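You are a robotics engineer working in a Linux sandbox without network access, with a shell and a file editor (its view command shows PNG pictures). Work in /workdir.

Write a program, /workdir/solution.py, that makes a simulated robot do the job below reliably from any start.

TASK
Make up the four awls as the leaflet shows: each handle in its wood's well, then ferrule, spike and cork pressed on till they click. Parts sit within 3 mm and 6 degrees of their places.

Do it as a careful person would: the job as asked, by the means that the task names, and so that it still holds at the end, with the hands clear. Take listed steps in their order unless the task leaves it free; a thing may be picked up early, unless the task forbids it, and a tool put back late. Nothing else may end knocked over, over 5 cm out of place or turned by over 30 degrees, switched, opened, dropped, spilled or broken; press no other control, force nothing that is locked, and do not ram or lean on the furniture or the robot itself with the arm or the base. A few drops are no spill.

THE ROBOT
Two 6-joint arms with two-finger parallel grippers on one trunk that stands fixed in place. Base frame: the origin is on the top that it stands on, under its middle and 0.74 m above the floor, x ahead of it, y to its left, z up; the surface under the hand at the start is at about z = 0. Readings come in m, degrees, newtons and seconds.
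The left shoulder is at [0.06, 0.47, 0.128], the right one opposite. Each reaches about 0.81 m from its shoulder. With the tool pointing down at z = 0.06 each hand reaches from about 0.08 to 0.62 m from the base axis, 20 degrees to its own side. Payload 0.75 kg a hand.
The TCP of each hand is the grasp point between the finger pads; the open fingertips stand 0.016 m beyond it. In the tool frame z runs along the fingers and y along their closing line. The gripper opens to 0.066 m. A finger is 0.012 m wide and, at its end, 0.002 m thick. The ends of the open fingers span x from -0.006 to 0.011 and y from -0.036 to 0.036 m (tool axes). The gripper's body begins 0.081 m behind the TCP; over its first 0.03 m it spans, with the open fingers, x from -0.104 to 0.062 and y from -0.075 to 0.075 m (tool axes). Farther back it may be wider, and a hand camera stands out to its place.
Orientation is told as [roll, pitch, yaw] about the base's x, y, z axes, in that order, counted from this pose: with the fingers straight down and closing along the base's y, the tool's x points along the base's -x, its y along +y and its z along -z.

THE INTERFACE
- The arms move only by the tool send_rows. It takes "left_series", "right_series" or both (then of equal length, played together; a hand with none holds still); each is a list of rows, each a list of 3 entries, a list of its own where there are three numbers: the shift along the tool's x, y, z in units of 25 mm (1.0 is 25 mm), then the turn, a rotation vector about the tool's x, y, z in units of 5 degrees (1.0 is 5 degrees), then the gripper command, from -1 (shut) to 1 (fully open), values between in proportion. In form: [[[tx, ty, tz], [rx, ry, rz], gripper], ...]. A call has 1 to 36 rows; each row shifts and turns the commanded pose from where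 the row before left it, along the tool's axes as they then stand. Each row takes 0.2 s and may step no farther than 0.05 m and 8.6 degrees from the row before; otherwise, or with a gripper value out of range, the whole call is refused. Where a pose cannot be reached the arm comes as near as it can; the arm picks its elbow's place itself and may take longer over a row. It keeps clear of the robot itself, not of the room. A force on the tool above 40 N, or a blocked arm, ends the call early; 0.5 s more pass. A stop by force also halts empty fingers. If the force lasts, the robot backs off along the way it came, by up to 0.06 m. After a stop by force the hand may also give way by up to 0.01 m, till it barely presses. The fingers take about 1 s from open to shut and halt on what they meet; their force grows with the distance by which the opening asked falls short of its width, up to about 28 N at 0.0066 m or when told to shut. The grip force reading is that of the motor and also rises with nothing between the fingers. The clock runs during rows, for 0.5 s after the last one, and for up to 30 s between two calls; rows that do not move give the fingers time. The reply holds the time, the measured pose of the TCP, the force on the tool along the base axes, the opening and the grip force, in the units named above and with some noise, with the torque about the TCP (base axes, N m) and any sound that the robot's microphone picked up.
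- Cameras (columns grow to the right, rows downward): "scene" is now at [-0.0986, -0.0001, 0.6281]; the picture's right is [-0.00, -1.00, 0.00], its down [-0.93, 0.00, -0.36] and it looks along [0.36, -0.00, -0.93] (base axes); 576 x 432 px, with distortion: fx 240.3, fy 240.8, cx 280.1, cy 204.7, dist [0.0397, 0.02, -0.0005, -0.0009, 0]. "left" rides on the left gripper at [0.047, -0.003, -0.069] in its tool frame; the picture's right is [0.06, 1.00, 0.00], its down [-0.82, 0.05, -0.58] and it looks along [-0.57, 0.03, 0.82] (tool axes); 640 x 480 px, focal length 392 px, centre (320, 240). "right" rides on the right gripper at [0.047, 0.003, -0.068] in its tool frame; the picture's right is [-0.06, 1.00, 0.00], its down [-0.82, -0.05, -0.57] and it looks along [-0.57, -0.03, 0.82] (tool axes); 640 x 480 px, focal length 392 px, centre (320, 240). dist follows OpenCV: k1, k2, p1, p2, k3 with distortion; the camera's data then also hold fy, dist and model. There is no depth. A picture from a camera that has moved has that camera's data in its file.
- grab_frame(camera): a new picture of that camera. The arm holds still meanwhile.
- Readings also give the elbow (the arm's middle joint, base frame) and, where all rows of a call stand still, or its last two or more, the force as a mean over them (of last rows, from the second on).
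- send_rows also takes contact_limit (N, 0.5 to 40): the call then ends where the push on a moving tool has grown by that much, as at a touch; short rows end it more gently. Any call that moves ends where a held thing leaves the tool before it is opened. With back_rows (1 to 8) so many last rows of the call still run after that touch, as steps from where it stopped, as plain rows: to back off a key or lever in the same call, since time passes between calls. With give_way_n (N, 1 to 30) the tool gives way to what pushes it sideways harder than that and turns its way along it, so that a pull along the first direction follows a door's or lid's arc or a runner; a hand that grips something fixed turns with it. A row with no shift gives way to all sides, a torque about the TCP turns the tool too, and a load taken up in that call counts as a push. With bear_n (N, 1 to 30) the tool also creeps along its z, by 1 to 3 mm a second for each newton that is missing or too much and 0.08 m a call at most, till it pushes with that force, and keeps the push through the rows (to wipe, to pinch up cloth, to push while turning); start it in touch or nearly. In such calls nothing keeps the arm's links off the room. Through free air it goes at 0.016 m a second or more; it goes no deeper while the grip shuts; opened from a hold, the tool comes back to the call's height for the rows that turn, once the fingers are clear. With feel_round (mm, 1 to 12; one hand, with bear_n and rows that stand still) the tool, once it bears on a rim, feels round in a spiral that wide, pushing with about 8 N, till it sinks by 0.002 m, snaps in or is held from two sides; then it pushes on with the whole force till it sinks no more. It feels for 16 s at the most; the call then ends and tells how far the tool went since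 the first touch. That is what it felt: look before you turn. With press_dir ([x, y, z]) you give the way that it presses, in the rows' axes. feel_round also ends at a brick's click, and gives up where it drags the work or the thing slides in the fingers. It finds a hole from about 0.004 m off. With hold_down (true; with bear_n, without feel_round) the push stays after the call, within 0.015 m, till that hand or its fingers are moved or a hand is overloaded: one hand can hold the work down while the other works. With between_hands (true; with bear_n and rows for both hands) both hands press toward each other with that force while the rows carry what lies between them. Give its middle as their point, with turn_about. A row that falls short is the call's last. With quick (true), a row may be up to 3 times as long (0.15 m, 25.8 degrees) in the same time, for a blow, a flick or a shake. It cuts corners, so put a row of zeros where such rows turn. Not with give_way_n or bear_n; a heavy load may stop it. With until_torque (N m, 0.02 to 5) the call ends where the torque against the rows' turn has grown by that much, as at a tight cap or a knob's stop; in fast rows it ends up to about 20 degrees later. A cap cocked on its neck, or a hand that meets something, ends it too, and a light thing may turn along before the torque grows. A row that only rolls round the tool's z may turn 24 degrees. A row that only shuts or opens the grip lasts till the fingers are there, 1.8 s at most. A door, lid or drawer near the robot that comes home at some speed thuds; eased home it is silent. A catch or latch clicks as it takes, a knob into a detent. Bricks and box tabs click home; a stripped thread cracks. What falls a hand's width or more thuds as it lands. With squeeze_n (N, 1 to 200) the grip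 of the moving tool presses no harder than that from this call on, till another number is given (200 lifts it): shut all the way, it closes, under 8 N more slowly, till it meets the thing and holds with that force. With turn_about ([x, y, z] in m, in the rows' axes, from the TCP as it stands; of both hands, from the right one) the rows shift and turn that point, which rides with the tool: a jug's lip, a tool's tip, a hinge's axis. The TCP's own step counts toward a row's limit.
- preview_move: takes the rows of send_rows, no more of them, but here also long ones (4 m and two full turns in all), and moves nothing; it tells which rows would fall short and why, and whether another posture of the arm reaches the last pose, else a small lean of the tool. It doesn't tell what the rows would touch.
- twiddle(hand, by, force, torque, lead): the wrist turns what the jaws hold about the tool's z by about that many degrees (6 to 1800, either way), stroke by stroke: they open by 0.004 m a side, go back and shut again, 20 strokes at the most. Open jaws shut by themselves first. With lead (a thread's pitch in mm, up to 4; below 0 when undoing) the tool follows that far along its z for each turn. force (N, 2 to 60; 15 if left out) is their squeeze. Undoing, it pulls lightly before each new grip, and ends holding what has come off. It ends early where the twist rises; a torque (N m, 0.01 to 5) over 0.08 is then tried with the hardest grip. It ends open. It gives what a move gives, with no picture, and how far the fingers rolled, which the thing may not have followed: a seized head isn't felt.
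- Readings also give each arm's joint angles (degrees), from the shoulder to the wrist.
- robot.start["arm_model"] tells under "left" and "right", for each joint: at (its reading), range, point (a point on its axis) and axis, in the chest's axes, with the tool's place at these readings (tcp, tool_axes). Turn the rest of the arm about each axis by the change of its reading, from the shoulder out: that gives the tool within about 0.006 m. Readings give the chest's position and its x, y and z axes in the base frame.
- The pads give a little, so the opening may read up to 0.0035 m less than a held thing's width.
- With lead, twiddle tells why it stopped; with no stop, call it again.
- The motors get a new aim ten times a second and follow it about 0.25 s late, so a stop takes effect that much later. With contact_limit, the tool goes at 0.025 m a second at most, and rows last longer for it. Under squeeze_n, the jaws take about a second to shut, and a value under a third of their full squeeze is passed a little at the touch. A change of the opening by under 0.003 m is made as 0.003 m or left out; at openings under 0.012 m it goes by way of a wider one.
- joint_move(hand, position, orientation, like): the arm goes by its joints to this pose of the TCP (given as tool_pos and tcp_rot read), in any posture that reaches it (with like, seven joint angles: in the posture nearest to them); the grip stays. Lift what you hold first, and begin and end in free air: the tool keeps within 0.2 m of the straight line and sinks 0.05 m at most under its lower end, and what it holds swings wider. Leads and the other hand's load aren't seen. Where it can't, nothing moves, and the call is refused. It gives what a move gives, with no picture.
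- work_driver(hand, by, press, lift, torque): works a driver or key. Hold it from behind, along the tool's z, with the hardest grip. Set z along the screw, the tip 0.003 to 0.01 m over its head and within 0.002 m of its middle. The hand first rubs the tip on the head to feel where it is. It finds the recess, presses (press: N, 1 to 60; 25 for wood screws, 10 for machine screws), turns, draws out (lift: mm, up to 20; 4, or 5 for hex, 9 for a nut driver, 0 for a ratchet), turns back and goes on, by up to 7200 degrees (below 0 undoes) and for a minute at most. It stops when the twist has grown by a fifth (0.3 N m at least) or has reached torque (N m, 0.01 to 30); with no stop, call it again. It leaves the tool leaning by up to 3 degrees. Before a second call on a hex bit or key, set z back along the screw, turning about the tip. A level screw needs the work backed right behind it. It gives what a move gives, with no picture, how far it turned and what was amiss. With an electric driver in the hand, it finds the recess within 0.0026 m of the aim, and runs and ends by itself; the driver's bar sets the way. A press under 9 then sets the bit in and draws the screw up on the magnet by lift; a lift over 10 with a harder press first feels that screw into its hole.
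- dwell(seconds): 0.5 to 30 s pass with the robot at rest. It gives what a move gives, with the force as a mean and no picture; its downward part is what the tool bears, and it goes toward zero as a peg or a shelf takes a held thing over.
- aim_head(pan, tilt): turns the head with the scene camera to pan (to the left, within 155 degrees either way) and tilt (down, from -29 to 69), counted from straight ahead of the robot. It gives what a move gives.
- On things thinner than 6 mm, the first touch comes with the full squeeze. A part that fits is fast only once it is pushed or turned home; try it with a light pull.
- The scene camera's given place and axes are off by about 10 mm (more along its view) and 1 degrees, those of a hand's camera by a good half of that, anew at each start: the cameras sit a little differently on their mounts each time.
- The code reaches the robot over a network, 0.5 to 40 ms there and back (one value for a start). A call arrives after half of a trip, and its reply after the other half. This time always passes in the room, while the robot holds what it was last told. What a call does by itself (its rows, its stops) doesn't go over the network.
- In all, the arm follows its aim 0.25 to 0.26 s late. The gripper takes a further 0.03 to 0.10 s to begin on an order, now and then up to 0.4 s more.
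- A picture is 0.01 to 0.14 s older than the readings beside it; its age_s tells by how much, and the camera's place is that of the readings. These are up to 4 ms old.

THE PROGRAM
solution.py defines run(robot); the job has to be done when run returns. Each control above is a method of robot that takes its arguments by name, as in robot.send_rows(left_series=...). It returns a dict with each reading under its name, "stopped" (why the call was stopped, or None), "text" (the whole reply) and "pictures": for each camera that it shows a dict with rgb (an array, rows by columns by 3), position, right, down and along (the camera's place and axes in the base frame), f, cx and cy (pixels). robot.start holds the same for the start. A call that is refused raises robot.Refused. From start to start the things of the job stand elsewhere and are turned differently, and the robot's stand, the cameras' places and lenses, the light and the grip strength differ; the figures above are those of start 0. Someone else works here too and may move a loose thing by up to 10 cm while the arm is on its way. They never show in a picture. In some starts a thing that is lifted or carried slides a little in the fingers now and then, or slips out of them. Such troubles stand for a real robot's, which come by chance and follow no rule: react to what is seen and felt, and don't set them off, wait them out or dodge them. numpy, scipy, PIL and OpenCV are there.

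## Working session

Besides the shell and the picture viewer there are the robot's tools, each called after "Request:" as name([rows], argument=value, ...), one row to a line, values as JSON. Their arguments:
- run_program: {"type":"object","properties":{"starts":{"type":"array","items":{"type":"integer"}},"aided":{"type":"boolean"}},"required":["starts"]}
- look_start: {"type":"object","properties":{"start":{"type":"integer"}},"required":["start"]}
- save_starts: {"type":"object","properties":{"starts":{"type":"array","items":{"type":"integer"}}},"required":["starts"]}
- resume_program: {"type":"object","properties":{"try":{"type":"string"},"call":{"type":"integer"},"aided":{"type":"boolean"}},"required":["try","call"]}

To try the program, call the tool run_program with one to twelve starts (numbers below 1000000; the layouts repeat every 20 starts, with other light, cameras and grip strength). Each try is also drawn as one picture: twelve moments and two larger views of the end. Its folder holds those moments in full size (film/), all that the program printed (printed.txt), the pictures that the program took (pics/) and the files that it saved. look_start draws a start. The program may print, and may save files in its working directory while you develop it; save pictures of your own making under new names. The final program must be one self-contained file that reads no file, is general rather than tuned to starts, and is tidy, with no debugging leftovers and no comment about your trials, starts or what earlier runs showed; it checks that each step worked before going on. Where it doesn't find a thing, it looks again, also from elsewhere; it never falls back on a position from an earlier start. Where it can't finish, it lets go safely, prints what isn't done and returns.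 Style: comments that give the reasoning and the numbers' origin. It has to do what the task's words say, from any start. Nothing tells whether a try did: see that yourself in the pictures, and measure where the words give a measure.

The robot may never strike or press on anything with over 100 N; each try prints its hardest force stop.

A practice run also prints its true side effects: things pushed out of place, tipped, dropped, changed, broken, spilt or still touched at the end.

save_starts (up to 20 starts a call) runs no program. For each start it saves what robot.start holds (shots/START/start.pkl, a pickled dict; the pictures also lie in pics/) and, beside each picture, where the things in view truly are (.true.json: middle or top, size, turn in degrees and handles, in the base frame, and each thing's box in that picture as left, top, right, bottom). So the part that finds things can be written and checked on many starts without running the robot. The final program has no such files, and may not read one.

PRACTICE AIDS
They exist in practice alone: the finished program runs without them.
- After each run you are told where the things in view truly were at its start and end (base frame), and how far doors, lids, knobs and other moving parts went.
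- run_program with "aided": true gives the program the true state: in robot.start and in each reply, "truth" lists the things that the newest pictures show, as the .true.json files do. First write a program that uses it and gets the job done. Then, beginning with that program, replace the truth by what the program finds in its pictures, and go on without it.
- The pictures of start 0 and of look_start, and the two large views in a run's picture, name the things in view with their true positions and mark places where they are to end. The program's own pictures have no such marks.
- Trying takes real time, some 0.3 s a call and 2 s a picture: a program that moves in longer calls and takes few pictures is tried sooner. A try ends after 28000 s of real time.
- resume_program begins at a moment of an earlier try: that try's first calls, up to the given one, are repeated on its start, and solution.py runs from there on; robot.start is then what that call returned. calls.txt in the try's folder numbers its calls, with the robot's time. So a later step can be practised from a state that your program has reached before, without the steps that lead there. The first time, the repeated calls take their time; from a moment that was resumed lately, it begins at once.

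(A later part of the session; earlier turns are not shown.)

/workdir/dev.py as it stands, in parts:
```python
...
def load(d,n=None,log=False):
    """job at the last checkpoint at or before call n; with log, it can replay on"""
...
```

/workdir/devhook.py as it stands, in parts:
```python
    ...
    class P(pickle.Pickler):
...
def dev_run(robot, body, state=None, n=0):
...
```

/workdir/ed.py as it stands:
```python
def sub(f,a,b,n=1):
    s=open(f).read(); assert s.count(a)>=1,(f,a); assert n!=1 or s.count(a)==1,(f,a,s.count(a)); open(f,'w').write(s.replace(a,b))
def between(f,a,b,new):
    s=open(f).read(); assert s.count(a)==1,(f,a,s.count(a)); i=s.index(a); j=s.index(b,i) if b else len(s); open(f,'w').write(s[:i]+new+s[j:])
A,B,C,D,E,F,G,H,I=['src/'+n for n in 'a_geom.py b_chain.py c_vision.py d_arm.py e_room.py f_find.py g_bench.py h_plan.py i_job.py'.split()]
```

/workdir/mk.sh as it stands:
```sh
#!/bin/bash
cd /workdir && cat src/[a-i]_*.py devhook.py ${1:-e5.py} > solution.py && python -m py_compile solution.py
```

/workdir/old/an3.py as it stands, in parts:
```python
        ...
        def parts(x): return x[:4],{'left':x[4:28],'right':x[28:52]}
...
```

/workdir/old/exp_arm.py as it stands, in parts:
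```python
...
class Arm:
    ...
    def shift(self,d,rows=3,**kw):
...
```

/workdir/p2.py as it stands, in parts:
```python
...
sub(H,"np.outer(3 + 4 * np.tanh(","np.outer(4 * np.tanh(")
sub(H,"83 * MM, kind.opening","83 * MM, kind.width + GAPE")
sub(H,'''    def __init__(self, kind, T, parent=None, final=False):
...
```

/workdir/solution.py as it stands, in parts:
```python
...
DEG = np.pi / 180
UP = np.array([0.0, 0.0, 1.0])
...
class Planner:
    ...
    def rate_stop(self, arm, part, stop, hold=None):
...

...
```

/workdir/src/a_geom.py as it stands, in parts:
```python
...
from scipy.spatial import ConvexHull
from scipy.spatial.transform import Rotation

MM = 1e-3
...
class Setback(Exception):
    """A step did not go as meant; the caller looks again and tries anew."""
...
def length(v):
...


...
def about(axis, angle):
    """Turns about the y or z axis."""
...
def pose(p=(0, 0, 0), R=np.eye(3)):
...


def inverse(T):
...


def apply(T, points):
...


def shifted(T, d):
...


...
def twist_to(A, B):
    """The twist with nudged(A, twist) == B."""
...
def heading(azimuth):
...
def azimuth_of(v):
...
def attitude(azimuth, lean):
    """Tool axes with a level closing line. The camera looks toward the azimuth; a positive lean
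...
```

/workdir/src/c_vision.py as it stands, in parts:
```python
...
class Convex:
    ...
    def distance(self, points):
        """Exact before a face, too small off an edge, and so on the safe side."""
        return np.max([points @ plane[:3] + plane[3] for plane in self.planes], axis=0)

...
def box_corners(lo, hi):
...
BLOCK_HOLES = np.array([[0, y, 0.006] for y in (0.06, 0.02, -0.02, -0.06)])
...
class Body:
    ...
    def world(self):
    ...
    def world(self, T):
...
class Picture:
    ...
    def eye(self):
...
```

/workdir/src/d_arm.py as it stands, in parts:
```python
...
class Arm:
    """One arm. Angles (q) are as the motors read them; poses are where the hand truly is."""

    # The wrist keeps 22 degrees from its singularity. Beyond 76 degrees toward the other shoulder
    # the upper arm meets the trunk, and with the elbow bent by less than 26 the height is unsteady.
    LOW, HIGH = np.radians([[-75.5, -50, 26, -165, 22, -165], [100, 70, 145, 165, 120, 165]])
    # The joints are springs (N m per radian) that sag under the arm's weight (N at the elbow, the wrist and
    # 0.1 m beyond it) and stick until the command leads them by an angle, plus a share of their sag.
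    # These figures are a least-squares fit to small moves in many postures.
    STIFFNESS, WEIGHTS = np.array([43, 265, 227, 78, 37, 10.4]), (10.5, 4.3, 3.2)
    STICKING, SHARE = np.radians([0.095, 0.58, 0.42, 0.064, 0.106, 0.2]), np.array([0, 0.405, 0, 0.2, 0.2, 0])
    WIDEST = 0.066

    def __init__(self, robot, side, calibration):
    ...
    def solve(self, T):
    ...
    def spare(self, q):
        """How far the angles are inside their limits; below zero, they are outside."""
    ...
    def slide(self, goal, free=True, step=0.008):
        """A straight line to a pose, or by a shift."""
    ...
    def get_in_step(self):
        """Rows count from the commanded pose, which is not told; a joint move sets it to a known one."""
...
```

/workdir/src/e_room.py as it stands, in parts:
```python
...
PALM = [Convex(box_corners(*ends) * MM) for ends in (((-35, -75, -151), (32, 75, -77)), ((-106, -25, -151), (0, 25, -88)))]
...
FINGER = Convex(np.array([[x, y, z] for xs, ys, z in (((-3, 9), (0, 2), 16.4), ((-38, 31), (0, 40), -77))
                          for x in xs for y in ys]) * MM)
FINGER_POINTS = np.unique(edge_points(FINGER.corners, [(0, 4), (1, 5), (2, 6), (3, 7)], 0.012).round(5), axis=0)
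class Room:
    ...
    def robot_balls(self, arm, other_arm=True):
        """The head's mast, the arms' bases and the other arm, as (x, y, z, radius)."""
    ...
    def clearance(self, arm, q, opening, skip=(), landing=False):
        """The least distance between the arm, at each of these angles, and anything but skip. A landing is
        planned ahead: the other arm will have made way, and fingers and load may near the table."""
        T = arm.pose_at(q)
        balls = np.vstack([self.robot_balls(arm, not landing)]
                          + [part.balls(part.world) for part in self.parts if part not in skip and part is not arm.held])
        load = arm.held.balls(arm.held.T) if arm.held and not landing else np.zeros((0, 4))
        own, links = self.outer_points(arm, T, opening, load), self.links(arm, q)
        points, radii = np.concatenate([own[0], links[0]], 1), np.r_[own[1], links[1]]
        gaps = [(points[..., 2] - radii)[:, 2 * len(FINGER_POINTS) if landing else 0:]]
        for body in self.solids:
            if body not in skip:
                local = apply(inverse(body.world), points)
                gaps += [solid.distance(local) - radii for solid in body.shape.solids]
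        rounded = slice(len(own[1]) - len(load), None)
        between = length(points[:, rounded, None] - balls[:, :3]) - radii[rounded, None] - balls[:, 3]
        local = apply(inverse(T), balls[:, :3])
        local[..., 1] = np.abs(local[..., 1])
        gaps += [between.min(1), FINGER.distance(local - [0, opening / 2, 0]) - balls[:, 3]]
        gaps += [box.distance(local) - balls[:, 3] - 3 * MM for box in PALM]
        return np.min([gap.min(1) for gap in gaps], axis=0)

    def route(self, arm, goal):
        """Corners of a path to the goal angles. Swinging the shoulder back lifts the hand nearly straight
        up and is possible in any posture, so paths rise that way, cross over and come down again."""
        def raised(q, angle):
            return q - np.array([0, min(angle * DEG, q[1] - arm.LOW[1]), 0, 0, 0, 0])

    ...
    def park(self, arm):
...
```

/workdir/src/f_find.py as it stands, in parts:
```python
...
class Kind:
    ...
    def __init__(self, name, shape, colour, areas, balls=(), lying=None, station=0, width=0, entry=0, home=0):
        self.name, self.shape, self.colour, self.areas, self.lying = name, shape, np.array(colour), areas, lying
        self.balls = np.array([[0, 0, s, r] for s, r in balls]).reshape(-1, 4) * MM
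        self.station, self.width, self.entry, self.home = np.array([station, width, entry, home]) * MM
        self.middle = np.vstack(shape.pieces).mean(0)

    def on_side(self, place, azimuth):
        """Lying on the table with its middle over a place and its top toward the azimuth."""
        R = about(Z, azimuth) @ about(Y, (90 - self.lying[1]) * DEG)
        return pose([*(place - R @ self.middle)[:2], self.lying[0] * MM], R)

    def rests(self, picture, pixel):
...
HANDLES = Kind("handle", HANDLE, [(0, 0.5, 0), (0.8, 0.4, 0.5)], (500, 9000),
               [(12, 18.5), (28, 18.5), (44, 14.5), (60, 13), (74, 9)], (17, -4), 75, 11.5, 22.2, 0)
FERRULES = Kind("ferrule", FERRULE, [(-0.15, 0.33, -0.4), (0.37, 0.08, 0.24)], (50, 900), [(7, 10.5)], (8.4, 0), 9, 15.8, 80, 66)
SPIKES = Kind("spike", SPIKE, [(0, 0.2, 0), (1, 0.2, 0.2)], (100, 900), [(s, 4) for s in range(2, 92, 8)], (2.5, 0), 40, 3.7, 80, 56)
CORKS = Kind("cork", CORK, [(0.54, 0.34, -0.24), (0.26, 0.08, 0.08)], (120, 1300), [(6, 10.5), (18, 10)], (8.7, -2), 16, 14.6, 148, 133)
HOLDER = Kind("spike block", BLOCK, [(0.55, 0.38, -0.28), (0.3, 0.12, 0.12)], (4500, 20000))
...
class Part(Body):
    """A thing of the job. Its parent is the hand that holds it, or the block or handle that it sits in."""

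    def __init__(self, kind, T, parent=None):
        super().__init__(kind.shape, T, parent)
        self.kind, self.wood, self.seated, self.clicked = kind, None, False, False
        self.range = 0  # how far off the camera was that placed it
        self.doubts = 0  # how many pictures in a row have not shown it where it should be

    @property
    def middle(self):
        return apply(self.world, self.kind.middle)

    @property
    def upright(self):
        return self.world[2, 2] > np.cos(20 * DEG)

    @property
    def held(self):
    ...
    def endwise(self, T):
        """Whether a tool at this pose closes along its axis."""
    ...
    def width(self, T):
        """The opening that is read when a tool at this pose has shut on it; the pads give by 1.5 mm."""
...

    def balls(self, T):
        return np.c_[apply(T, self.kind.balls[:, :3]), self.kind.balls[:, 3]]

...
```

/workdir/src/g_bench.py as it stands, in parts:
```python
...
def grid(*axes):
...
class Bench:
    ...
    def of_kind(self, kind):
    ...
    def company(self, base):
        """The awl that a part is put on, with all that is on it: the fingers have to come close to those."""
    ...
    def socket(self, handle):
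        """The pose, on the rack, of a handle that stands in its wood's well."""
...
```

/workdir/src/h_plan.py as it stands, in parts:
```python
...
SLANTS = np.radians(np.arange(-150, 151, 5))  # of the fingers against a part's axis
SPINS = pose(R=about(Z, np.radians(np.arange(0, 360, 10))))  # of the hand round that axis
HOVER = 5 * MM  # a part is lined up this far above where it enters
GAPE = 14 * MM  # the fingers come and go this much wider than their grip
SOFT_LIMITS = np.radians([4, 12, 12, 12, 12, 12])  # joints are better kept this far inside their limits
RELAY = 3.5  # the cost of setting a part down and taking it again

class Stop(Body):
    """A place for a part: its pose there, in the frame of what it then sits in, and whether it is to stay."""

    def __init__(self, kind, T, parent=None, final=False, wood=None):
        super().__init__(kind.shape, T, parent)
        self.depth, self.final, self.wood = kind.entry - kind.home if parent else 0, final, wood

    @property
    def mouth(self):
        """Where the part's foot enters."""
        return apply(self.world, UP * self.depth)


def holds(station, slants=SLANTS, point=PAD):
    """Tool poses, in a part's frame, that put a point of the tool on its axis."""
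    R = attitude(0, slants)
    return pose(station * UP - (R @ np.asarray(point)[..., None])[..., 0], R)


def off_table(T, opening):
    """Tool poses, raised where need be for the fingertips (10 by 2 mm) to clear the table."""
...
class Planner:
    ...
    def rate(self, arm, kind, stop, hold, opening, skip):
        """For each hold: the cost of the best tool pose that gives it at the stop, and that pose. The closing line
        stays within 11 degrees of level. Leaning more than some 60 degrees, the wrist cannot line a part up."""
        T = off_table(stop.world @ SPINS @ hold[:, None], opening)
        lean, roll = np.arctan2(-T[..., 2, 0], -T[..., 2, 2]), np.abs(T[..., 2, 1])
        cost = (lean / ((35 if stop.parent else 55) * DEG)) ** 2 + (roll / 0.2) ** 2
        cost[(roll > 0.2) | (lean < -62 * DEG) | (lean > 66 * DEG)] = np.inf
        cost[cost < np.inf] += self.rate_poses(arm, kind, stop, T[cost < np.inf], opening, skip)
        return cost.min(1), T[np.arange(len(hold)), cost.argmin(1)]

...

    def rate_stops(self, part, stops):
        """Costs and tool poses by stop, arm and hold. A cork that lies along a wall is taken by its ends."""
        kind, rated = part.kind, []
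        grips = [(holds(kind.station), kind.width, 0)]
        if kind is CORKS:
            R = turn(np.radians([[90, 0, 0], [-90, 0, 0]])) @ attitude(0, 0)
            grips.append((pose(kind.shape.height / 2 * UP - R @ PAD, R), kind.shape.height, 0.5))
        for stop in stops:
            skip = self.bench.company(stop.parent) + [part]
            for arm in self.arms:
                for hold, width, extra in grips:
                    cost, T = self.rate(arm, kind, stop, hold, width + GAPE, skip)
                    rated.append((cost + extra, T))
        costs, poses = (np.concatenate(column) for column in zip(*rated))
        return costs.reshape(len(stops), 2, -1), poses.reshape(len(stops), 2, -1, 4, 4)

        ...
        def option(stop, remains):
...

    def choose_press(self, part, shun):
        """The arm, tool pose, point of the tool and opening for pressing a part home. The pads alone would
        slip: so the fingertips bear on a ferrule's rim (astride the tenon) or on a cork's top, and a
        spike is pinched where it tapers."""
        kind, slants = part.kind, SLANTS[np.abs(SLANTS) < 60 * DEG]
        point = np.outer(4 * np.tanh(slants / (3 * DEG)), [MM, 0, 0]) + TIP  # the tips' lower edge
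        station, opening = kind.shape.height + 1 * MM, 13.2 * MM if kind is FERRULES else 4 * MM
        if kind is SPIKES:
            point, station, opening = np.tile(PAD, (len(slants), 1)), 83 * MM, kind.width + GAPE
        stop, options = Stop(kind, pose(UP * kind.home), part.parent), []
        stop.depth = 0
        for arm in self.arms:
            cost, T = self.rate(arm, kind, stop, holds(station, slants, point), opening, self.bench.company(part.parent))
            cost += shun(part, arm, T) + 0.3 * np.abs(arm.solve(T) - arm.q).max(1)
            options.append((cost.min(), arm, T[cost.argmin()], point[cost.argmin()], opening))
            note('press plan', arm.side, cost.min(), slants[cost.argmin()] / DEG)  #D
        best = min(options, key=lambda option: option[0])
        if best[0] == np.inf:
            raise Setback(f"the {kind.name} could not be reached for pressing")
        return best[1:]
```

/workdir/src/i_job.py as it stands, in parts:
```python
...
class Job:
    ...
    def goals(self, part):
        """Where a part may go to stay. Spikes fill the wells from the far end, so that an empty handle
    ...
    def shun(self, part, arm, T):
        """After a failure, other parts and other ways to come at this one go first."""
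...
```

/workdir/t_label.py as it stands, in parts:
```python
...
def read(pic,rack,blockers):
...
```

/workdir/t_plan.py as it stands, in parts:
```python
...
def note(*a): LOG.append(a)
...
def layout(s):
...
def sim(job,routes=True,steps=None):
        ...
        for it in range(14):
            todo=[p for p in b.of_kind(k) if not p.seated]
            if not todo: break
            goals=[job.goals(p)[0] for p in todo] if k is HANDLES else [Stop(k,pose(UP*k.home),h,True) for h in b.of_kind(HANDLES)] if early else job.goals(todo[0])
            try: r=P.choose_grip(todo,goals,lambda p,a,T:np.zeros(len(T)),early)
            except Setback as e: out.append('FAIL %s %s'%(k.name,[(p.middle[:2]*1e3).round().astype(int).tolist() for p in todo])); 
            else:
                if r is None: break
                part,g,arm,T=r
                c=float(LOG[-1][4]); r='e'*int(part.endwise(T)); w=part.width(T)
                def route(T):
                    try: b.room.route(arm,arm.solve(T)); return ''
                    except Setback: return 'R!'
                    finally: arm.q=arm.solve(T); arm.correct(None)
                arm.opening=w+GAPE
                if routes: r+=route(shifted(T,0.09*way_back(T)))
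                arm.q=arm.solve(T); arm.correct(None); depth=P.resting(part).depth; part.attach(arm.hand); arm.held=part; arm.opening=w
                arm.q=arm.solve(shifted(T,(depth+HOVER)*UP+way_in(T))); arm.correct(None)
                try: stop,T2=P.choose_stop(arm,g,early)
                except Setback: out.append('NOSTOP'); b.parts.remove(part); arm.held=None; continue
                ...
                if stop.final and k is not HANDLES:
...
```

```bash
cd /workdir; python -c "
import pickle
s=pickle.load(open('shots/0/start.pkl','rb'))
for k,v in s['arm_model']['right'].items(): print(k,v)
"; grep -l "preview_move" *.py old/* -r | head; grep -h -i "trunk\|short\|posture" runs/00*/printed.txt runs/01*/printed.txt | cut -c1-400 | sort | uniq -c | sort -rn | head -12
```

```text
at [41.77, 12.06, 0.0, 75.68, -0.01, 93.02, 41.69]
range [[-175.0, 175.0], [-104.0, 70.0], [0.0, 0.0], [2.0, 178.0], [-175.0, 175.0], [-105.0, 126.0], [-175.0, 175.0]]
point [[0.06, -0.47, -0.048], [0.06, -0.47, 0.0], [0.06, -0.47, 0.0], [0.1502, -0.3894, 0.281], [0.2992, -0.2563, 0.2888], [0.3738, -0.1897, 0.2928], [0.3727, -0.1907, 0.1881]]
axis [[0.0, 0.0, 1.0], [-0.6662, 0.7458, 0.0], [0.0, 0.0, 0.0], [-0.6662, 0.7458, 0.0], [0.7452, 0.6656, 0.0394], [-0.6662, 0.7458, -0.0002], [-0.0098, -0.009, -0.9999]]
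slides [False, False, False, False, False, False, False]
tcp [0.3719, -0.1915, 0.0931]
tool_axes [[-1.0, -0.0005, 0.009], [-0.0006, 1.0, -0.009], [-0.009, -0.009, -0.9999]]
      1 left hand would fall short: row 1 (row 1: the arm is stretched; short by 0.142 m and 0.0 degrees; no clear posture reaches the last pose from here)
      1 left hand out of reach, approached as far as the arm can: row 12 (row 12: the arm would meet the robot's body; short by 0.007 m and 2.0 degrees)
      1 hort: row 22, 23, 24, 25, 26, 27, 28, 29, 30, 31, 32, 33, 34, 35 (row 22: joint 6 at its end (1 is at the shoulder); short by 0.011 m and 1.0 degrees; no clear posture reaches the last pose from here)
      1 : row 21, 22, 23, 24, 25, 26, 27, 28, 29, 30, 31, 32, 33, 34, 35 (row 21: joint 6 at its end (1 is at the shoulder); short by 0.011 m and 1.0 degrees; no clear posture reaches the last pose from here)
      1 9, 20, 21, 22, 23, 24, 25, 26, 27, 28, 29, 30, 31, 32, 33, 34, 35 (row 2: joint 5 at its end (1 is at the shoulder); short by 0.005 m and 1.0 degrees; no clear posture reaches the last pose from here)
      1 , 21, 22, 23, 24, 25, 26, 27, 28, 29, 30, 31, 32, 33, 34, 35 (row 6: the arm can't take that pose from this posture; short by 0.008 m and 0.0 degrees; no clear posture reaches the last pose from here)
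      1 , 21, 22, 23, 24, 25, 26, 27, 28, 29, 30, 31, 32, 33, 34, 35 (row 2: the arm can't take that pose from this posture; short by 0.003 m and 4.0 degrees; no clear posture reaches the last pose from here)
      1 , 20, 21, 22, 23, 24, 25, 26, 27, 28, 29, 30, 31, 32, 33, 34, 35 (row 19: joint 6 at its end (1 is at the shoulder); short by 0.011 m and 0.0 degrees; no clear posture reaches the last pose from here)
      1 !! None ['left hand out of reach, approached as far as the arm can: row 5 (row 5: the arm would meet the other arm; short by 0.005 m and 0.0 degrees)']
      1 !! None ['left hand out of reach, approached as far as the arm can: row 1 (row 1: the arm would meet the other arm; short by 0.031 m and 1.0 degrees)']
      1 !! None ["right hand out of reach, approached as far as the arm can: row 17 (row 17: the arm can't take that pose from this posture; short by 0.008 m and 6.0 degrees)"]
      1 !! None ["right hand out of reach, approached as far as the arm can: row 1 (row 1: the arm can't take that pose from this posture; short by 0.019 m and 6.0 degrees)"]
```

```bash
cd /workdir; cat > e9.py <<'EOF'
def run(robot):
    def body(job):
        b = job.bench; arm = b.arms[1]
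        for a in b.arms:
            a.slide(a.chain.shoulder + 0.24 * heading(a.q[0]) + 0.15 * UP - a.hand.T[:3, 3], free=False, step=0.03)
            a.get_in_step(); b.room.park(a)
        for r, z in ((0.18, 0.03), (0.25, 0.03), (0.32, 0.03), (0.39, 0.03), (0.45, 0.03), (0.25, 0.2), (0.32, 0.2)):
            rows, aim = [], arm.aim
            bs = [0, 15, 30, 45, 60] + list(range(70, 128, 2))
            for bearing in bs:
                T = pose(arm.chain.shoulder * [1, 1, 0] + r * heading(bearing * DEG) + z * UP, attitude(bearing * DEG, 0))
                step = (twist_to(aim, T).reshape(2, 3) @ aim[:3, :3] / [[0.025], [5 * DEG]]).round(7)
                rows.append([*step.tolist(), 1.0]); aim = T
            rep = robot.preview_move(right_series=rows)
            print(r, z, rep['text'][:700])
        print(bs)
    dev_run(robot, body)
EOF
cp -r src /tmp/src_new; ./mk.sh e9.py
```

```text
(no output)
```

Request:
run_program(starts=[16], aided=true)

```text
start 16: the program ran to its end; ended at 12 s after 13 calls; force stops 0; side effects: none; picture: runs/031_start16/film.png
truly, at the start (base frame, m): blackwood handle middle [0.282, 0.337, 0.04], turned 174.0 degrees; boxwood handle middle [0.185, 0.175, 0.04], turned 102.0 degrees; padauk handle middle [0.308, 0.442, 0.04], turned 144.0 degrees; purpleheart handle middle [0.342, 0.147, 0.04], turned -44.0 degrees; brass ferrule middle [0.371, 0.244, 0.007], turned 60.0 degrees; steel spike middle [0.344, -0.177, 0.052], turned 67.0 degrees; brass ferrule middle [0.202, 0.334, 0.007], turned -2.0 degrees; steel spike middle [0.328, -0.214, 0.052], turned 67.0 degrees; cork guard middle [0.346, -0.037, 0.008], turned -120.0 degrees; brass ferrule middle [0.107, 0.153, 0.007], turned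 165.0 degrees; steel spike middle [0.313, -0.251, 0.052], turned 67.0 degrees; cork guard middle [0.207, 0.081, 0.008], turned 52.0 degrees; brass ferrule middle [0.321, -0.078, 0.007], turned 28.0 degrees; steel spike middle [0.297, -0.288, 0.052], turned 67.0 degrees; cork guard middle [-0.003, -0.212, 0.008], turned -47.0 degrees; leaflet middle [0.53, 0.081, 0.133], turned -89.0 degrees
truly, at the end (base frame, m): blackwood handle middle [0.282, 0.337, 0.04], turned 174.0 degrees; boxwood handle middle [0.185, 0.175, 0.04], turned 102.0 degrees; padauk handle middle [0.308, 0.442, 0.04], turned 144.0 degrees; purpleheart handle middle [0.342, 0.147, 0.04], turned -44.0 degrees; brass ferrule middle [0.371, 0.244, 0.007], turned 60.0 degrees; steel spike middle [0.344, -0.177, 0.052], turned 67.0 degrees; brass ferrule middle [0.202, 0.334, 0.007], turned -2.0 degrees; steel spike middle [0.328, -0.214, 0.052], turned 67.0 degrees; cork guard middle [0.346, -0.037, 0.008], turned -120.0 degrees; brass ferrule middle [0.107, 0.153, 0.007], turned 165.0 degrees; steel spike middle [0.313, -0.251, 0.052], turned 67.0 degrees; cork guard middle [0.207, 0.081, 0.008], turned 52.0 degrees; brass ferrule middle [0.321, -0.078, 0.007], turned 28.0 degrees; steel spike middle [0.297, -0.288, 0.052], turned 67.0 degrees; cork guard middle [-0.003, -0.212, 0.008], turned -47.0 degrees; star knob middle [0.23, -0.52, 0.012], turned 90.0 degrees
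```

```bash
cd /workdir; cut -c1-520 runs/031_start16/printed.txt | head -30
```

```text
0.18 0.03 right hand would fall short: row 10, 11, 12, 13, 14, 15, 16, 17, 18, 19, 20, 21, 22, 23, 24, 25, 26, 27, 28, 29, 30, 31, 32, 33, 34 (row 10: the arm would meet the robot's body; short by 0.004 m and 1.0 degrees; no clear posture reaches the last pose from here)
0.25 0.03 right hand would fall short: row 10, 11, 12, 13, 14, 15, 16, 17, 18, 19, 20, 21, 22, 23, 24, 25, 26, 27, 28, 29, 30, 31, 32, 33, 34 (row 10: the arm would meet the robot's body; short by 0.005 m and 1.0 degrees; no clear posture reaches the last pose from here)
0.32 0.03 right hand would fall short: row 10, 11, 12, 13, 14, 15, 16, 17, 18, 19, 20, 21, 22, 23, 24, 25, 26, 27, 28, 29, 30, 31, 32, 33, 34 (row 10: the arm would meet the robot's body; short by 0.007 m and 1.0 degrees; no clear posture reaches the last pose from here)
0.39 0.03 right hand would fall short: row 10, 11, 12, 13, 14, 15, 16, 17, 18, 19, 20, 21, 22, 23, 24, 25, 26, 27, 28, 29, 30, 31, 32, 33, 34 (row 10: the arm would meet the robot's body; short by 0.008 m and 1.0 degrees; no clear posture reaches the last pose from here)
0.45 0.03 right hand would fall short: row 10, 11, 12, 13, 14, 15, 16, 17, 18, 19, 20, 21, 22, 23, 24, 25, 26, 27, 28, 29, 30, 31, 32, 33, 34 (row 10: the arm would meet the robot's body; short by 0.009 m and 1.0 degrees; no clear posture reaches the last pose from here)
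0.25 0.2 right hand would fall short: row 10, 11, 12, 13, 14, 15, 16, 17, 18, 19, 20, 21, 22, 23, 24, 25, 26, 27, 28, 29, 30, 31, 32, 33, 34 (row 10: the arm would meet the robot's body; short by 0.006 m and 1.0 degrees; no clear posture reaches the last pose from here)
0.32 0.2 right hand would fall short: row 10, 11, 12, 13, 14, 15, 16, 17, 18, 19, 20, 21, 22, 23, 24, 25, 26, 27, 28, 29, 30, 31, 32, 33, 34 (row 10: the arm would meet the robot's body; short by 0.009 m and 1.0 degrees; no clear posture reaches the last pose from here)
[0, 15, 30, 45, 60, 70, 72, 74, 76, 78, 80, 82, 84, 86, 88, 90, 92, 94, 96, 98, 100, 102, 104, 106, 108, 110, 112, 114, 116, 118, 120, 122, 124, 126]
spent 5 of 9 s, cpu 0, calls 6, t 12
                                                                                                                                                                                                                                                                                                                                                                                                                                                                                                                                        
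```

```bash
cd /workdir; cat > p3.py <<'EOF'
from ed import *
between(H,"class Stop","def holds",'''class Stop(Body):
    """A place for a part: its pose there, in the frame of what it then sits in, and whether it is to stay."""

    def __init__(self, kind, T, parent=None, final=False, wood=None, spins=SPINS):
        super().__init__(kind.shape, T, parent)
        self.depth = kind.entry - kind.home if parent else 0
        self.final, self.wood, self.spins = final, wood, spins

    @property
    def mouth(self):
        """Where the part's foot enters."""
        return apply(self.world, UP * self.depth)


''')
sub(H,"off_table(stop.world @ SPINS @","off_table(stop.world @ stop.spins @")
between(H,"    def rate_stops","    def choose_press",'''    def rate_stop(self, arm, part, stop, hold):
        return self.rate(arm, part.kind, stop, hold, part.kind.opening, self.bench.company(stop.parent) + [part])

    def elbow_room(self, part, spots):
        """How far spots on the table are from the robot, the furniture and the other parts."""
        balls = np.vstack([self.room.robot_balls(None, False)] + [other.balls(other.world) for other in self.bench.parts if other is not part])
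        gaps = [(length(spots[..., None, :2] - balls[:, :2]) - balls[:, 3]).min(-1)]
        for body in self.room.solids:
            gaps += [solid.distance(apply(inverse(body.world), spots * [1, 1, 0] + 0.01 * UP)) for solid in body.shape.solids]
        return np.min(gaps, axis=0)

    def resting(self, part):
        """The stop at which a part is now. Close to a wall it is taken 3 mm off its middle; shutting draws it away."""
        if part.parent:
            return Stop(part.kind, part.T, part.parent)
        shifts = np.vstack([np.zeros(3), 3 * MM * heading(np.radians(np.arange(0, 360, 30)))])
        return Stop(part.kind, shifted(part.T, shifts[np.minimum(self.elbow_room(part, part.middle + shifts), 0.018).argmax()]))

    def relays(self, part, goals):
        """Where a part may be set down on its way: a spike in another handle or the block, the others on free table."""
        kind = part.kind
        if kind is SPIKES:
            stops = [Stop(kind, pose(UP * kind.home), handle) for handle in self.bench.of_kind(HANDLES) if handle.seated]
            stops += [Stop(kind, pose(hole), block) for block in self.bench.of_kind(HOLDER) for hole in BLOCK_HOLES]
            taken = self.bench.of_kind(SPIKES) + goals
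            return [stop for stop in stops if all(length(stop.world[:3, 3] - other.world[:3, 3]) > 0.015 for other in taken)]
        spots = np.pad(grid(np.arange(0.1, 0.5, 0.0125), np.arange(-0.35, 0.4, 0.0125)), ((0, 0), (0, 1)))
        free = self.elbow_room(part, spots)
        # Roomy spots near the middle, where both arms reach, come first; each further one keeps its distance.
        cost, stops = length(spots - [0.24, 0, 0]) + 3 * np.maximum(0, 0.06 - free) + 9 * (free < 0.035), []
        for count in range(18 if kind is CORKS else 8):
            spot = spots[cost.argmin()]
            cost += 9 * (length(spots - spot) < 0.04 + 0.004 * count)
            if count < 8:
                stops.append(Stop(kind, pose(spot), spins=SPINS[::2]))
            if kind is CORKS:
                stops += [Stop(kind, kind.on_side(spot, a), spins=SPINS[::18]) for a in np.radians(np.arange(15 * (count % 2), 360, 30))]
        return stops

    def prospects(self, parts, others, ends):
        """Shortest ways from where the parts are, through other stops. ends tells, by goal and stop, what it costs to be left
        there. Returns what is then still to pay by goal and stop, and by part, goal, arm and hold; and the tool poses."""
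        stops = [(part, self.resting(part)) for part in parts] + [(parts[0], stop) for stop in others]
        rated = [[self.rate_stop(arm, part, stop, holds(part.kind.station)) for arm in self.arms] for part, stop in stops]
        costs, poses = (np.array([[entry[k] for entry in both] for both in rated]) for k in (0, 1))
        remains, count = ends, len(parts)
        for _ in range(3):
            in_hand = (costs + remains[..., None, None])[:, count:].min(1, initial=np.inf)
            remains = np.minimum(ends, RELAY + (costs + in_hand[:, None]).min((2, 3)))
        return remains, costs[:count, None] + in_hand, poses[:count]

    def choose_grip(self, parts, goals, shun, early=False):
        """Pairs like parts with goals so that all of them cost least, and returns the plan for the cheapest pair. shun tells
        what to add for a part, an arm and tool poses, since such a grip has failed. Early means that the spikes, which will
        be in the way, have yet to go on: then there is a plan only for a part that had better be moved before."""
        unsuited = np.where([[goal.wood == part.wood for goal in goals] for part in parts], 0, np.inf)
        awls = [Part(kind, pose(UP * kind.home), goal.parent) for goal in goals for kind in (SPIKES, CORKS) if early]
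        for relayed in (False, True):
            stops = (self.relays(parts[0], goals) if relayed else []) + goals
            self.bench.parts += awls
            remains, totals, poses = self.prospects(parts, stops, np.where(np.eye(len(parts + stops))[-len(goals):], 0, np.inf))
            del self.bench.parts[len(self.bench.parts) - len(awls):]
            if early and relayed:
                stops, later = stops[:-len(goals)], remains[:, :-len(goals)]
                remains, totals, poses = self.prospects(parts, stops, later - (np.arange(later.shape[1]) < len(parts)))
            costs = remains[:, :len(parts)].T + unsuited
            pairs = list(zip(*linear_sum_assignment(np.minimum(costs, 100))))
            if max(costs[pair] for pair in pairs) < 2 * RELAY + 2:
                break
        note('costs', np.minimum(costs - RELAY, 99).ravel(), len(stops))  #D
        if early:
            pairs = [(p, g) for p, g in pairs if relayed and (costs[p, g] == np.inf or costs[p, g] < later[g, p] - 1.01)]
            if not pairs:
                return None
        totals += np.array([[shun(part, arm, T) for arm, T in zip(self.arms, both)] for part, both in zip(parts, poses)])[:, None]
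        p, g = min(pairs, key=lambda pair: totals[pair].min() + unsuited[pair])
        a, h = np.unravel_index(totals[p, g].argmin(), totals.shape[2:])
        note('plan', parts[p].kind.name, parts[p].middle / MM, self.arms[a].side, '%.2f' % totals[p, g].min(), 5 * h - 150, 'to', goals[g].world[:2, 3] / MM)  #D
        if costs[p, g] == np.inf:
            return Plan(parts[p], None, None, [])
        return Plan(parts[p], self.arms[a], poses[p, a, h], list(zip(remains[g, len(parts):], stops)))

    def choose_stop(self, arm, ways):
        """Where the held part goes next, as it really sits in the fingers, and the tool's pose there. If none of the
        planned ways will do, it is set down at any relay."""
        part, best = arm.held, (np.inf,)
        hold = inverse(part.T)
        hold = pose(R=about(Z, np.pi / 2 - azimuth_of(hold[:3, 1]))) @ hold  # so that one spin is exactly level
        for remains, stop in sorted(ways + [(10 * RELAY, stop) for stop in self.relays(part, [])], key=lambda way: way[0]):
            if remains < best[0]:
                [cost], [T] = self.rate_stop(arm, part, stop, hold[None])
                if cost + remains < best[0]:
                    best = cost + remains, stop, T
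        if best[0] == np.inf:
            raise Setback("there was no place within reach for the " + part.kind.name)
        note('stop', best[1].final, best[1].world[:3, 3] / MM, best[1].world[:3, 2], '%.2f' % best[0], 'q', arm.solve(best[2]) / DEG)  #D
        return best[1:]

    def choose_drag(self, part, shun):
        """A cork that cannot be taken by its flanks is pinched any way round, and drawn along the table to where it can be taken
        in most directions. Returns the arm, its pose at the cork, and the shift."""
        middle = apply(self.resting(part).T, part.kind.middle)
        hold, stop = holds(0, SLANTS[np.abs(SLANTS) < 60 * DEG]), Stop(part.kind, pose(middle), spins=SPINS[:1])
        hold = (SPINS[:, None] @ hold).reshape(-1, 4, 4)
        rated = [(arm, *self.rate(arm, part.kind, stop, hold, DRAG_OPENING, [part])) for arm in self.arms]
        cost, arm, T = min(((cost + extra, arm, T) for arm, costs, poses in rated
                            for cost, extra, T in zip(costs, shun(part, arm, poses), poses)), key=lambda option: option[0])
        options = []
        for distance, azimuth in grid((0.03, 0.06, 0.1), np.radians(np.arange(0, 360, 30))):
            path = np.linspace(0.3, 1, 6)[:, None] * distance * heading(azimuth)
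            q, free = arm.solve(shifted(T, path)), self.elbow_room(part, middle + path)
            if cost < np.inf and arm.spare(q).min() > 0 and free.min() > 0.016 and self.room.clearance(arm, q, DRAG_OPENING, [part], True).min() > 2 * MM:
                lying = [Stop(part.kind, part.kind.on_side(middle + path[-1], a), spins=SPINS[::18]) for a in np.radians([0, 45, 90, 135])]
                ease = [min(5, *(self.rate_stop(either, part, stop, holds(part.kind.station))[0].min() for either in self.arms)) for stop in lying]
                options.append((np.mean(ease) + 5 * distance, path[-1]))
        if not options:
            raise Setback(f"the {part.kind.name} was out of reach")
        note('drag', arm.side, cost, T[:3, 2], min(options, key=lambda option: option[0]))  #D
        return arm, T, min(options, key=lambda option: option[0])[1]

''')
sub(H,"83 * MM, kind.width + GAPE","83 * MM, kind.opening")
sub(H,"GAPE = 14 * MM  # the fingers come and go this much wider than their grip\n","DRAG_OPENING = 0.038  # a cork measures 29 mm across its corners\n")
sub(H,"\n\nclass Stop",'''
# Which arm takes a part, and at what pose; ways lists the stops that may follow, each with what it leaves to pay.
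Plan = namedtuple("Plan", "part arm T ways")


class Stop''')
between(F,"    @property\n    def held","    def balls(self, T)","")
sub(F,'''        self.middle = np.vstack(shape.pieces).mean(0)
''','''        self.middle = np.vstack(shape.pieces).mean(0)
        self.opening = self.width + 0.014  # on the way to it and from it

    def fits(self, opening):
        """Whether shut fingers that read this opening can have it between them."""
        return abs(opening - self.width) < min(2.5 * MM, self.width / 2)
''')
between(E,"        gaps = [(points[..., 2]","    def route",'''        gaps = [(points[..., 2] - radii)[:, 2 * len(FINGER_POINTS) if landing else 0:]]
        # Only what comes near the box round all the points can matter.
        lo, hi = points.min(0).min(0), points.max(0).max(0)
        balls = balls[length(np.clip(balls[:, :3], lo, hi) - balls[:, :3]) < balls[:, 3] + 0.08]
        for body in self.solids:
            for solid in body.shape.solids if body not in skip else []:
                planes = solid.planes @ inverse(body.world)
                if (box_corners(lo, hi) @ planes[:, :3].T + planes[:, 3]).min(0).max() < 0.08:
                    gaps.append((planes[:, :3] @ points.reshape(-1, 3).T + planes[:, 3:]).max(0).reshape(len(q), -1) - radii)
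        rounded = slice(len(own[1]) - len(load), None)
        between = cdist(points[:, rounded].reshape(-1, 3), balls[:, :3]).reshape(len(q), -1, len(balls)) - balls[:, 3]
        local = apply(inverse(T), balls[:, :3])
        local[..., 1] = np.abs(local[..., 1])
        gaps += [between.min(2) - radii[rounded], FINGER.distance(local - [0, opening / 2, 0]) - balls[:, 3]]
        gaps += [box.distance(local) - balls[:, 3] - 3 * MM for box in PALM]
        return np.min([gap.min(1) for gap in gaps], axis=0)

''')
sub(C,"        return np.max([points @ plane[:3] + plane[3] for plane in self.planes], axis=0)","        return (self.planes[:, :3] @ points.reshape(-1, 3).T + self.planes[:, 3:]).max(0).reshape(points.shape[:-1])")
sub(A,"from scipy.spatial.transform","from scipy.spatial.distance import cdist\nfrom scipy.spatial.transform")
sub(D,"[100, 70, 145,","[100, 70, 148,")
s=open('t_plan.py').read()
s=s.replace("part,g,arm,T=r\n","""part,arm,T,ways=r
                if arm is None:
                    try: arm,T,d=P.choose_drag(part,lambda p,a,T:np.zeros(len(T))); out.append('drag%s%s'%((part.middle[:2]*1e3).round().astype(int),(d[:2]*1e3).round().astype(int))); part.T=shifted(part.T,d)
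                    except Setback: out.append('FAIL %s %s'%(k.name,(part.middle[:2]*1e3).round().astype(int))); b.parts.remove(part)
                    continue
""").replace("r='e'*int(part.endwise(T)); w=part.width(T)","r=''; w=k.width; GAPE=0.014").replace("P.choose_stop(arm,g,early)","P.choose_stop(arm,ways)")
open('t_plan.py','w').write(s)
EOF
python p3.py; export OMP_NUM_THREADS=1 OPENBLAS_NUM_THREADS=1; (python t_plan.py 6 0 > v/a.txt 2>&1 & python t_plan.py 2 16 > v/b.txt 2>&1; wait); cat v/a.txt v/b.txt | tail -30
```

```text
Traceback (most recent call last):
  File "/workdir/t_plan.py", line 61, in <module>
    t=time.time(); job=layout(s); print(s,(job.bench.rack.T[:2,3]*1e3).round().astype(int),sim(job),'t%.0f'%(time.time()-t),flush=True)
                                                                                           ~~~^^^^^
  File "/workdir/t_plan.py", line 40, in sim
    try: stop,T2=P.choose_stop(arm,ways)
                 ~~~~~~~~~~~~~^^^^^^^^^^
  File "<string>", line 1660, in choose_stop
  File "<string>", line 1571, in rate_stop
  File "<string>", line 1546, in rate
  File "<string>", line 1562, in rate_poses
  File "<string>", line 871, in clearance
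ValueError: cannot reshape array of size 0 into shape (5,newaxis,0)
Traceback (most recent call last):
  File "/workdir/t_plan.py", line 61, in <module>
    t=time.time(); job=layout(s); print(s,(job.bench.rack.T[:2,3]*1e3).round().astype(int),sim(job),'t%.0f'%(time.time()-t),flush=True)
                                                                                           ~~~^^^^^
  File "/workdir/t_plan.py", line 40, in sim
    try: stop,T2=P.choose_stop(arm,ways)
                 ~~~~~~~~~~~~~^^^^^^^^^^
  File "<string>", line 1660, in choose_stop
  File "<string>", line 1571, in rate_stop
  File "<string>", line 1546, in rate
  File "<string>", line 1562, in rate_poses
  File "<string>", line 871, in clearance
ValueError: cannot reshape array of size 0 into shape (5,newaxis,0)
```

```bash
cd /workdir; cat > p4.py <<'EOF'
from ed import *
sub(E,".reshape(len(q), -1, len(balls)) - balls[:, 3]",".reshape(*points[:, rounded].shape[:2], len(balls)) - balls[:, 3]")
sub(E,"between.min(2) -","between.min(2, initial=1) -")
sub(E,"[gap.min(1) for gap in gaps]","[gap.min(1, initial=1) for gap in gaps]")
sub(E,"balls[:, 3] + 0.08]","balls[:, 3] + 0.11]")
sub(E,".min(0).max() < 0.08:",".min(0).max() < 0.11:")
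EOF
python p4.py; export OMP_NUM_THREADS=1 OPENBLAS_NUM_THREADS=1; (python t_plan.py 6 0 > v/a.txt 2>&1 & python t_plan.py 2 16 > v/b.txt 2>&1; wait); cat v/a.txt v/b.txt | tail -30
```

```text
6 [264  -9] | l0.0 r0.0 l1.3 l1.3 | l0.0 l0.0 l0.2 l0.6 | l8.9> l10.0> drag[305  34][30 52] | r1.1 r0.4 r0.1 r0.2 | l2.9 l3.1 l4.3 r7.4> r2.9 t30
0 [318  41] | l0.0 l0.1 l0.3 l0.3 | r0.0 l0.0 l0.0 l0.3 | | r2.4 r0.8 r0.2 r0.1 | r2.9 r3.0 r3.1 l7.2> l3.1 t21
2 [216 -10] | l0.0 l0.0 l1.5 l2.4 | l0.0 l0.0 r0.2 r1.9 | l9.4> FAIL cork [ 301 -166] | r0.6 r0.1 r0.1 r0.0 | l2.8 r7.1 r8.0> r3.6 t21
16 [266  91] | l0.0 l0.0 l0.0 l0.0 | l0.0 l0.2 r0.2 l0.4 | drag[205  83][-52  30] l7.2> drag[  -5 -210][100   0] FAIL cork [306  30] | r3.4 r1.4 r0.4 r0.0 | l2.8 r3.6 r4.7 t26
```

```bash
cd /workdir; cat > p5.py <<'EOF'
from ed import *
between(H,"        awls = [Part(kind","            if early and relayed",'''        now = future = list(self.bench.parts)
        if early:
            future = [part for part in now if part.kind is not SPIKES]
            future += [Part(kind, pose(UP * kind.home), goal.parent) for goal in goals for kind in (SPIKES, CORKS)]
        for relayed in (False, True):
            stops = (self.relays(parts[0], goals) if relayed else []) + goals
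            self.bench.parts[:] = future
            remains, totals, poses = self.prospects(parts, stops, np.where(np.eye(len(parts + stops))[-len(goals):], 0, np.inf))
            self.bench.parts[:] = now
''')
EOF
python p5.py; cat > t_p3.py <<'EOF'
from t_plan import *
s=int(sys.argv[1]); job=layout(s); b=job.bench; P=job.planner
for p in b.of_kind(HANDLES): p.parent,p.T,p.seated=b.rack,b.socket(p),True
for p,h in zip(b.of_kind(FERRULES),b.of_kind(HANDLES)): p.parent,p.T,p.clicked,p.seated=h,pose(UP*FERRULES.home),True,True
part=min(b.of_kind(CORKS),key=lambda p:length(p.middle[:2]*1e3-eval(sys.argv[2])))
print(part.middle,azimuth_of(part.T[:3,2])/DEG,'free',P.elbow_room(part,part.middle),'rack',b.rack.T[:3,3],'block',b.block.T[:3,3],azimuth_of(b.block.T[:3,0])/DEG,'leaflet',b.leaflet.world[:3,3])
print([(p.middle*1e3).round() for p in b.of_kind(CORKS)])
middle=apply(P.resting(part).T,part.kind.middle); sl=SLANTS[np.abs(SLANTS)<60*DEG]
hold=(SPINS[:,None]@holds(0,sl)).reshape(-1,4,4)
for arm in b.arms:
    c,T=P.rate(arm,CORKS,Stop(CORKS,pose(middle),spins=SPINS[:1]),hold,DRAG_OPENING,[part]); print(arm.side,c.min(),(c<9).sum(),T[c.argmin()][:3,:3].T.ravel())
    print(''.join('.' if x==np.inf else '%d'%min(9,x) for x in P.rate_stop(arm,part,P.resting(part),holds(CORKS.station))[0]))
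EOF
python t_p3.py 16 "[306,30]"; python t_p3.py 2 "[301,-166]"
```

```text
[0.31 0.03 0.01] -93.0 free 0.010628286953767857 rack [0.27 0.09 0.03] block [ 0.32 -0.23  0.00] -23.08846561878195 leaflet [0.43 0.09 0.00]
[array([346.00, -36.00,   8.00]), array([205.00,  83.00,   8.00]), array([  -5.00, -210.00,    8.00]), array([306.00,  30.00,   8.00])]
left 1.981795033641306 12 [-0.97  0.00  0.26  0.00  1.00  0.00 -0.26  0.00 -0.97]
.............................................................
right 3.581759615680502 1 [-1.00  0.00  0.09  0.00  1.00  0.00 -0.09  0.00 -1.00]
.............................................................
[ 0.30 -0.17  0.01] -132.52502449292606 free 0.037519134095727255 rack [ 0.22 -0.01  0.03] block [ 0.31 -0.28  0.00] 0.7812611732371042 leaflet [0.36 0.00 0.00]
[array([318.00,   9.00,   8.00]), array([ 237.00, -190.00,    8.00]), array([ 301.00, -166.00,    8.00]), array([ 217.00, -410.00,    8.00])]
left inf 0 [-0.57  0.00  0.82  0.00  1.00  0.00 -0.82  0.00 -0.57]
.............................................................
right 0.46431603690630896 62 [-0.17  0.97 -0.17  0.98  0.17  0.00  0.03 -0.17 -0.98]
.............................................................
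```

```bash
cd /workdir; cat > p6.py <<'EOF'
from ed import *
between(H,"    def choose_drag","    def choose_press",'''    def choose_drag(self, part, shun):
        """A cork that cannot be taken by its flanks is pinched any way round, and drawn along the table to where it can
        be taken however it then points. Returns the arm, its pose at the cork, and the shift."""
        kind, middle = part.kind, apply(self.resting(part).T, part.kind.middle)
        pinches = []
        for arm in self.arms:
            for spin in SPINS:
                costs, T = self.rate(arm, kind, Stop(kind, pose(middle), spins=spin[None]), holds(0), DRAG_OPENING, [part])
                costs += shun(part, arm, T)
                pinches += [(costs[k], arm, T[k]) for k in costs.argsort()[:3] if costs[k] < np.inf]
        pinches.sort(key=lambda pinch: pinch[0])
        best = (np.inf,)
        for distance, azimuth in grid((0.02, 0.04, 0.07, 0.1), np.radians(np.arange(0, 360, 30))):
            path = np.linspace(0.3, 1, 6)[:, None] * distance * heading(azimuth)
            if self.elbow_room(part, middle + path).min() < 0.016:
                continue
            lying = [Stop(kind, kind.on_side(middle + path[-1], azimuth_of(part.T[:3, 2]) + a)) for a in np.radians([0, 45, 90, 135])]
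            after = 2 * np.mean([min(5, *(self.rate_stop(arm, part, stop, holds(kind.station))[0].min() for arm in self.arms)) for stop in lying])
            for cost, arm, T in pinches:
                if cost + after + 10 * distance >= best[0]:
                    break
                q = arm.solve(shifted(T, path))
                if arm.spare(q).min() > 0 and self.room.clearance(arm, q, DRAG_OPENING, [part], landing=True).min() > 3 * MM:
                    best = cost + after + 10 * distance, arm, T, path[-1]
        if best[0] == np.inf:
            raise Setback(f"the {kind.name} was out of reach")
        note('drag', best[1].side, best[0], best[2][:3, 2], best[3] / MM)  #D
        return best[1:]

''')
EOF
python p6.py; export OMP_NUM_THREADS=1 OPENBLAS_NUM_THREADS=1; (python t_plan.py 0 1 2 3 4 5 6 7 8 9 > v/a.txt 2>&1 & python t_plan.py 10 11 12 13 14 15 16 17 18 19 > v/b.txt 2>&1; wait); cat v/a.txt v/b.txt | tail -30
```

```text
0 [318  41] | l0.0 l0.1 l0.3 l0.3 | r0.0 l0.0 l0.0 l0.3 | | r2.4 r0.8 r0.2 r0.1 | r2.9 r3.0 r3.1 l7.2> l3.1 t21
1 [367  93] | l0.0 l0.0 l0.0 l0.1 | l0.0 l0.0 l0.1 l0.1 | | r5.4 r2.5 r1.2 r0.3 | r2.9 r3.4 r3.7 r3.7 t6
2 [216 -10] | l0.0 l0.0 l1.5 l2.4 | l0.0 l0.0 r0.2 r1.9 | l9.4> | r0.6 r0.1 r0.1 r0.0 | l2.8 r7.1 r7.6> r2.9 r8.8> r4.5 t21
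3 [270  88] | l0.0 l0.0 l0.0 l0.0 | l0.0 l0.2 r0.6 l1.1 | r10.8> | l2.3 r1.3 r0.4 r0.0 | r3.1 r5.8 r5.8 r7.9> r4.4 t25
4 [264  90] | l0.0 l0.0 l0.0 l2.1 | l0.0 l0.0 r0.2 l1.0 | l7.3> | l1.8 r1.4 r0.3 r0.0 | l3.4 r3.7 l6.4 r7.6> r3.8 t26
5 [377 -12] | l0.0 l0.0 l0.5 l1.5 | l0.0 l0.0 l0.5 l2.5 | r7.2> | r1.8 r0.5 r0.2 r0.0 | l2.8 r3.3 r4.0 r8.6> r2.9 t27
6 [264  -9] | l0.0 r0.0 l1.3 l1.3 | l0.0 l0.0 l0.2 l0.6 | r8.0> drag[ 137 -135][ 0 40] drag[305  34][20 35] | r1.1 r0.4 r0.1 r0.2 | r3.7 l4.3 r7.3> r2.8 r7.4> r2.9 t37
7 [264 142] | l0.0 l0.0 l0.0 l0.3 | l0.2 l0.6 l0.8 l2.8 | | l0.8 l1.3 r1.2 r0.3 | r5.0 r5.2 r5.4 r8.2> l4.1 t22
8 [319  90] | l0.0 l0.0 l0.0 l0.0 | l0.1 l0.3 l0.8 l1.1 | l7.2> l8.8> | l3.4 r1.8 r0.7 r0.1 | l2.9 l2.9 r3.0 r6.7> r2.8 t34
9 [365  87] | l0.0 l0.0 l0.0 l0.1 | l0.0 l0.0 l0.0 l0.2 | l7.6> | r4.9 r2.4 r0.8 r0.3 | l2.7 r6.2> l3.0 r6.4> r2.8 r6.5> l2.8 t37
10 [318  97] | l0.0 l0.0 l0.0 l0.4 | l0.0 r0.0 l0.2 l0.4 | | l1.9 r2.2 r0.8 r0.1 | r6.4> r2.8 l6.5> l2.8 r7.1> r3.1 l7.9> l3.0 t30
11 [371  85] | l0.0 l0.0 l0.0 l0.1 | l0.0 l0.1 l0.1 l1.3 | | r5.0 r2.4 r0.9 r0.3 | r2.9 r3.5 l4.7 r6.3> l2.7 t23
12 [313 140] | l0.0 l0.0 l0.0 l0.9 | l0.0 l0.0 l0.0 l0.1 | | l1.2 l2.2 r1.4 r0.5 | r3.0 r3.9 r4.4 r6.9> l3.1 t22
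13 [264 -10] | r0.0 l0.0 l0.3 l0.5 | l0.2 r0.2 r0.3 l0.4 | l6.7> r7.7> l8.9> | r0.9 r0.1 r0.1 r0.0 | l2.9 l2.8 r3.9 r8.2> r3.5 t31
14 [369 -13] | l0.0 r0.2 l0.5 l1.3 | l0.2 l0.5 l0.8 r2.6 | r6.6> | r1.7 r0.5 r0.1 r0.0 | r2.9 r3.1 r6.7> l2.7 r7.5> l3.0 t31
15 [327  40] | l0.0 l0.0 l0.1 l0.3 | l0.0 l0.0 l0.0 r0.0 | | r2.4 r0.9 r0.3 r0.0 | r3.0 r6.6> r3.2 r7.6> r3.1 r7.9> r3.1 t27
16 [266  91] | l0.0 l0.0 l0.0 l0.0 | l0.0 l0.2 r0.2 l0.4 | drag[205  83][-35  20] drag[  -5 -210][100   0] drag[306  30][20  0] l9.3> | r3.4 r1.4 r0.4 r0.0 | r3.6 l3.6 r4.7 l9.5> l4.2 t46
17 [369 -11] | l0.0 l0.0 l0.5 l1.3 | r0.0 l0.0 r0.1 l1.8 | | r1.8 r0.5 r0.2 r0.0 | r3.2 r6.4> l2.8 r6.6> r2.9 r7.9> r2.9 t29
18 [369  -9] | l0.0 l0.0 l0.3 l1.1 | l0.0 l0.0 r0.1 l0.3 | | r1.8 r0.6 r0.2 r0.0 | r2.9 l3.0 l6.2> r2.7 r6.9> l2.8 t28
19 [262  89] | l0.0 l0.0 l0.4 l0.5 | r0.0 r0.1 l0.5 l2.6 | l9.3> | l0.5 l0.9 r0.3 r0.0 | l2.9 r3.3 r3.9 r4.4 t11
```

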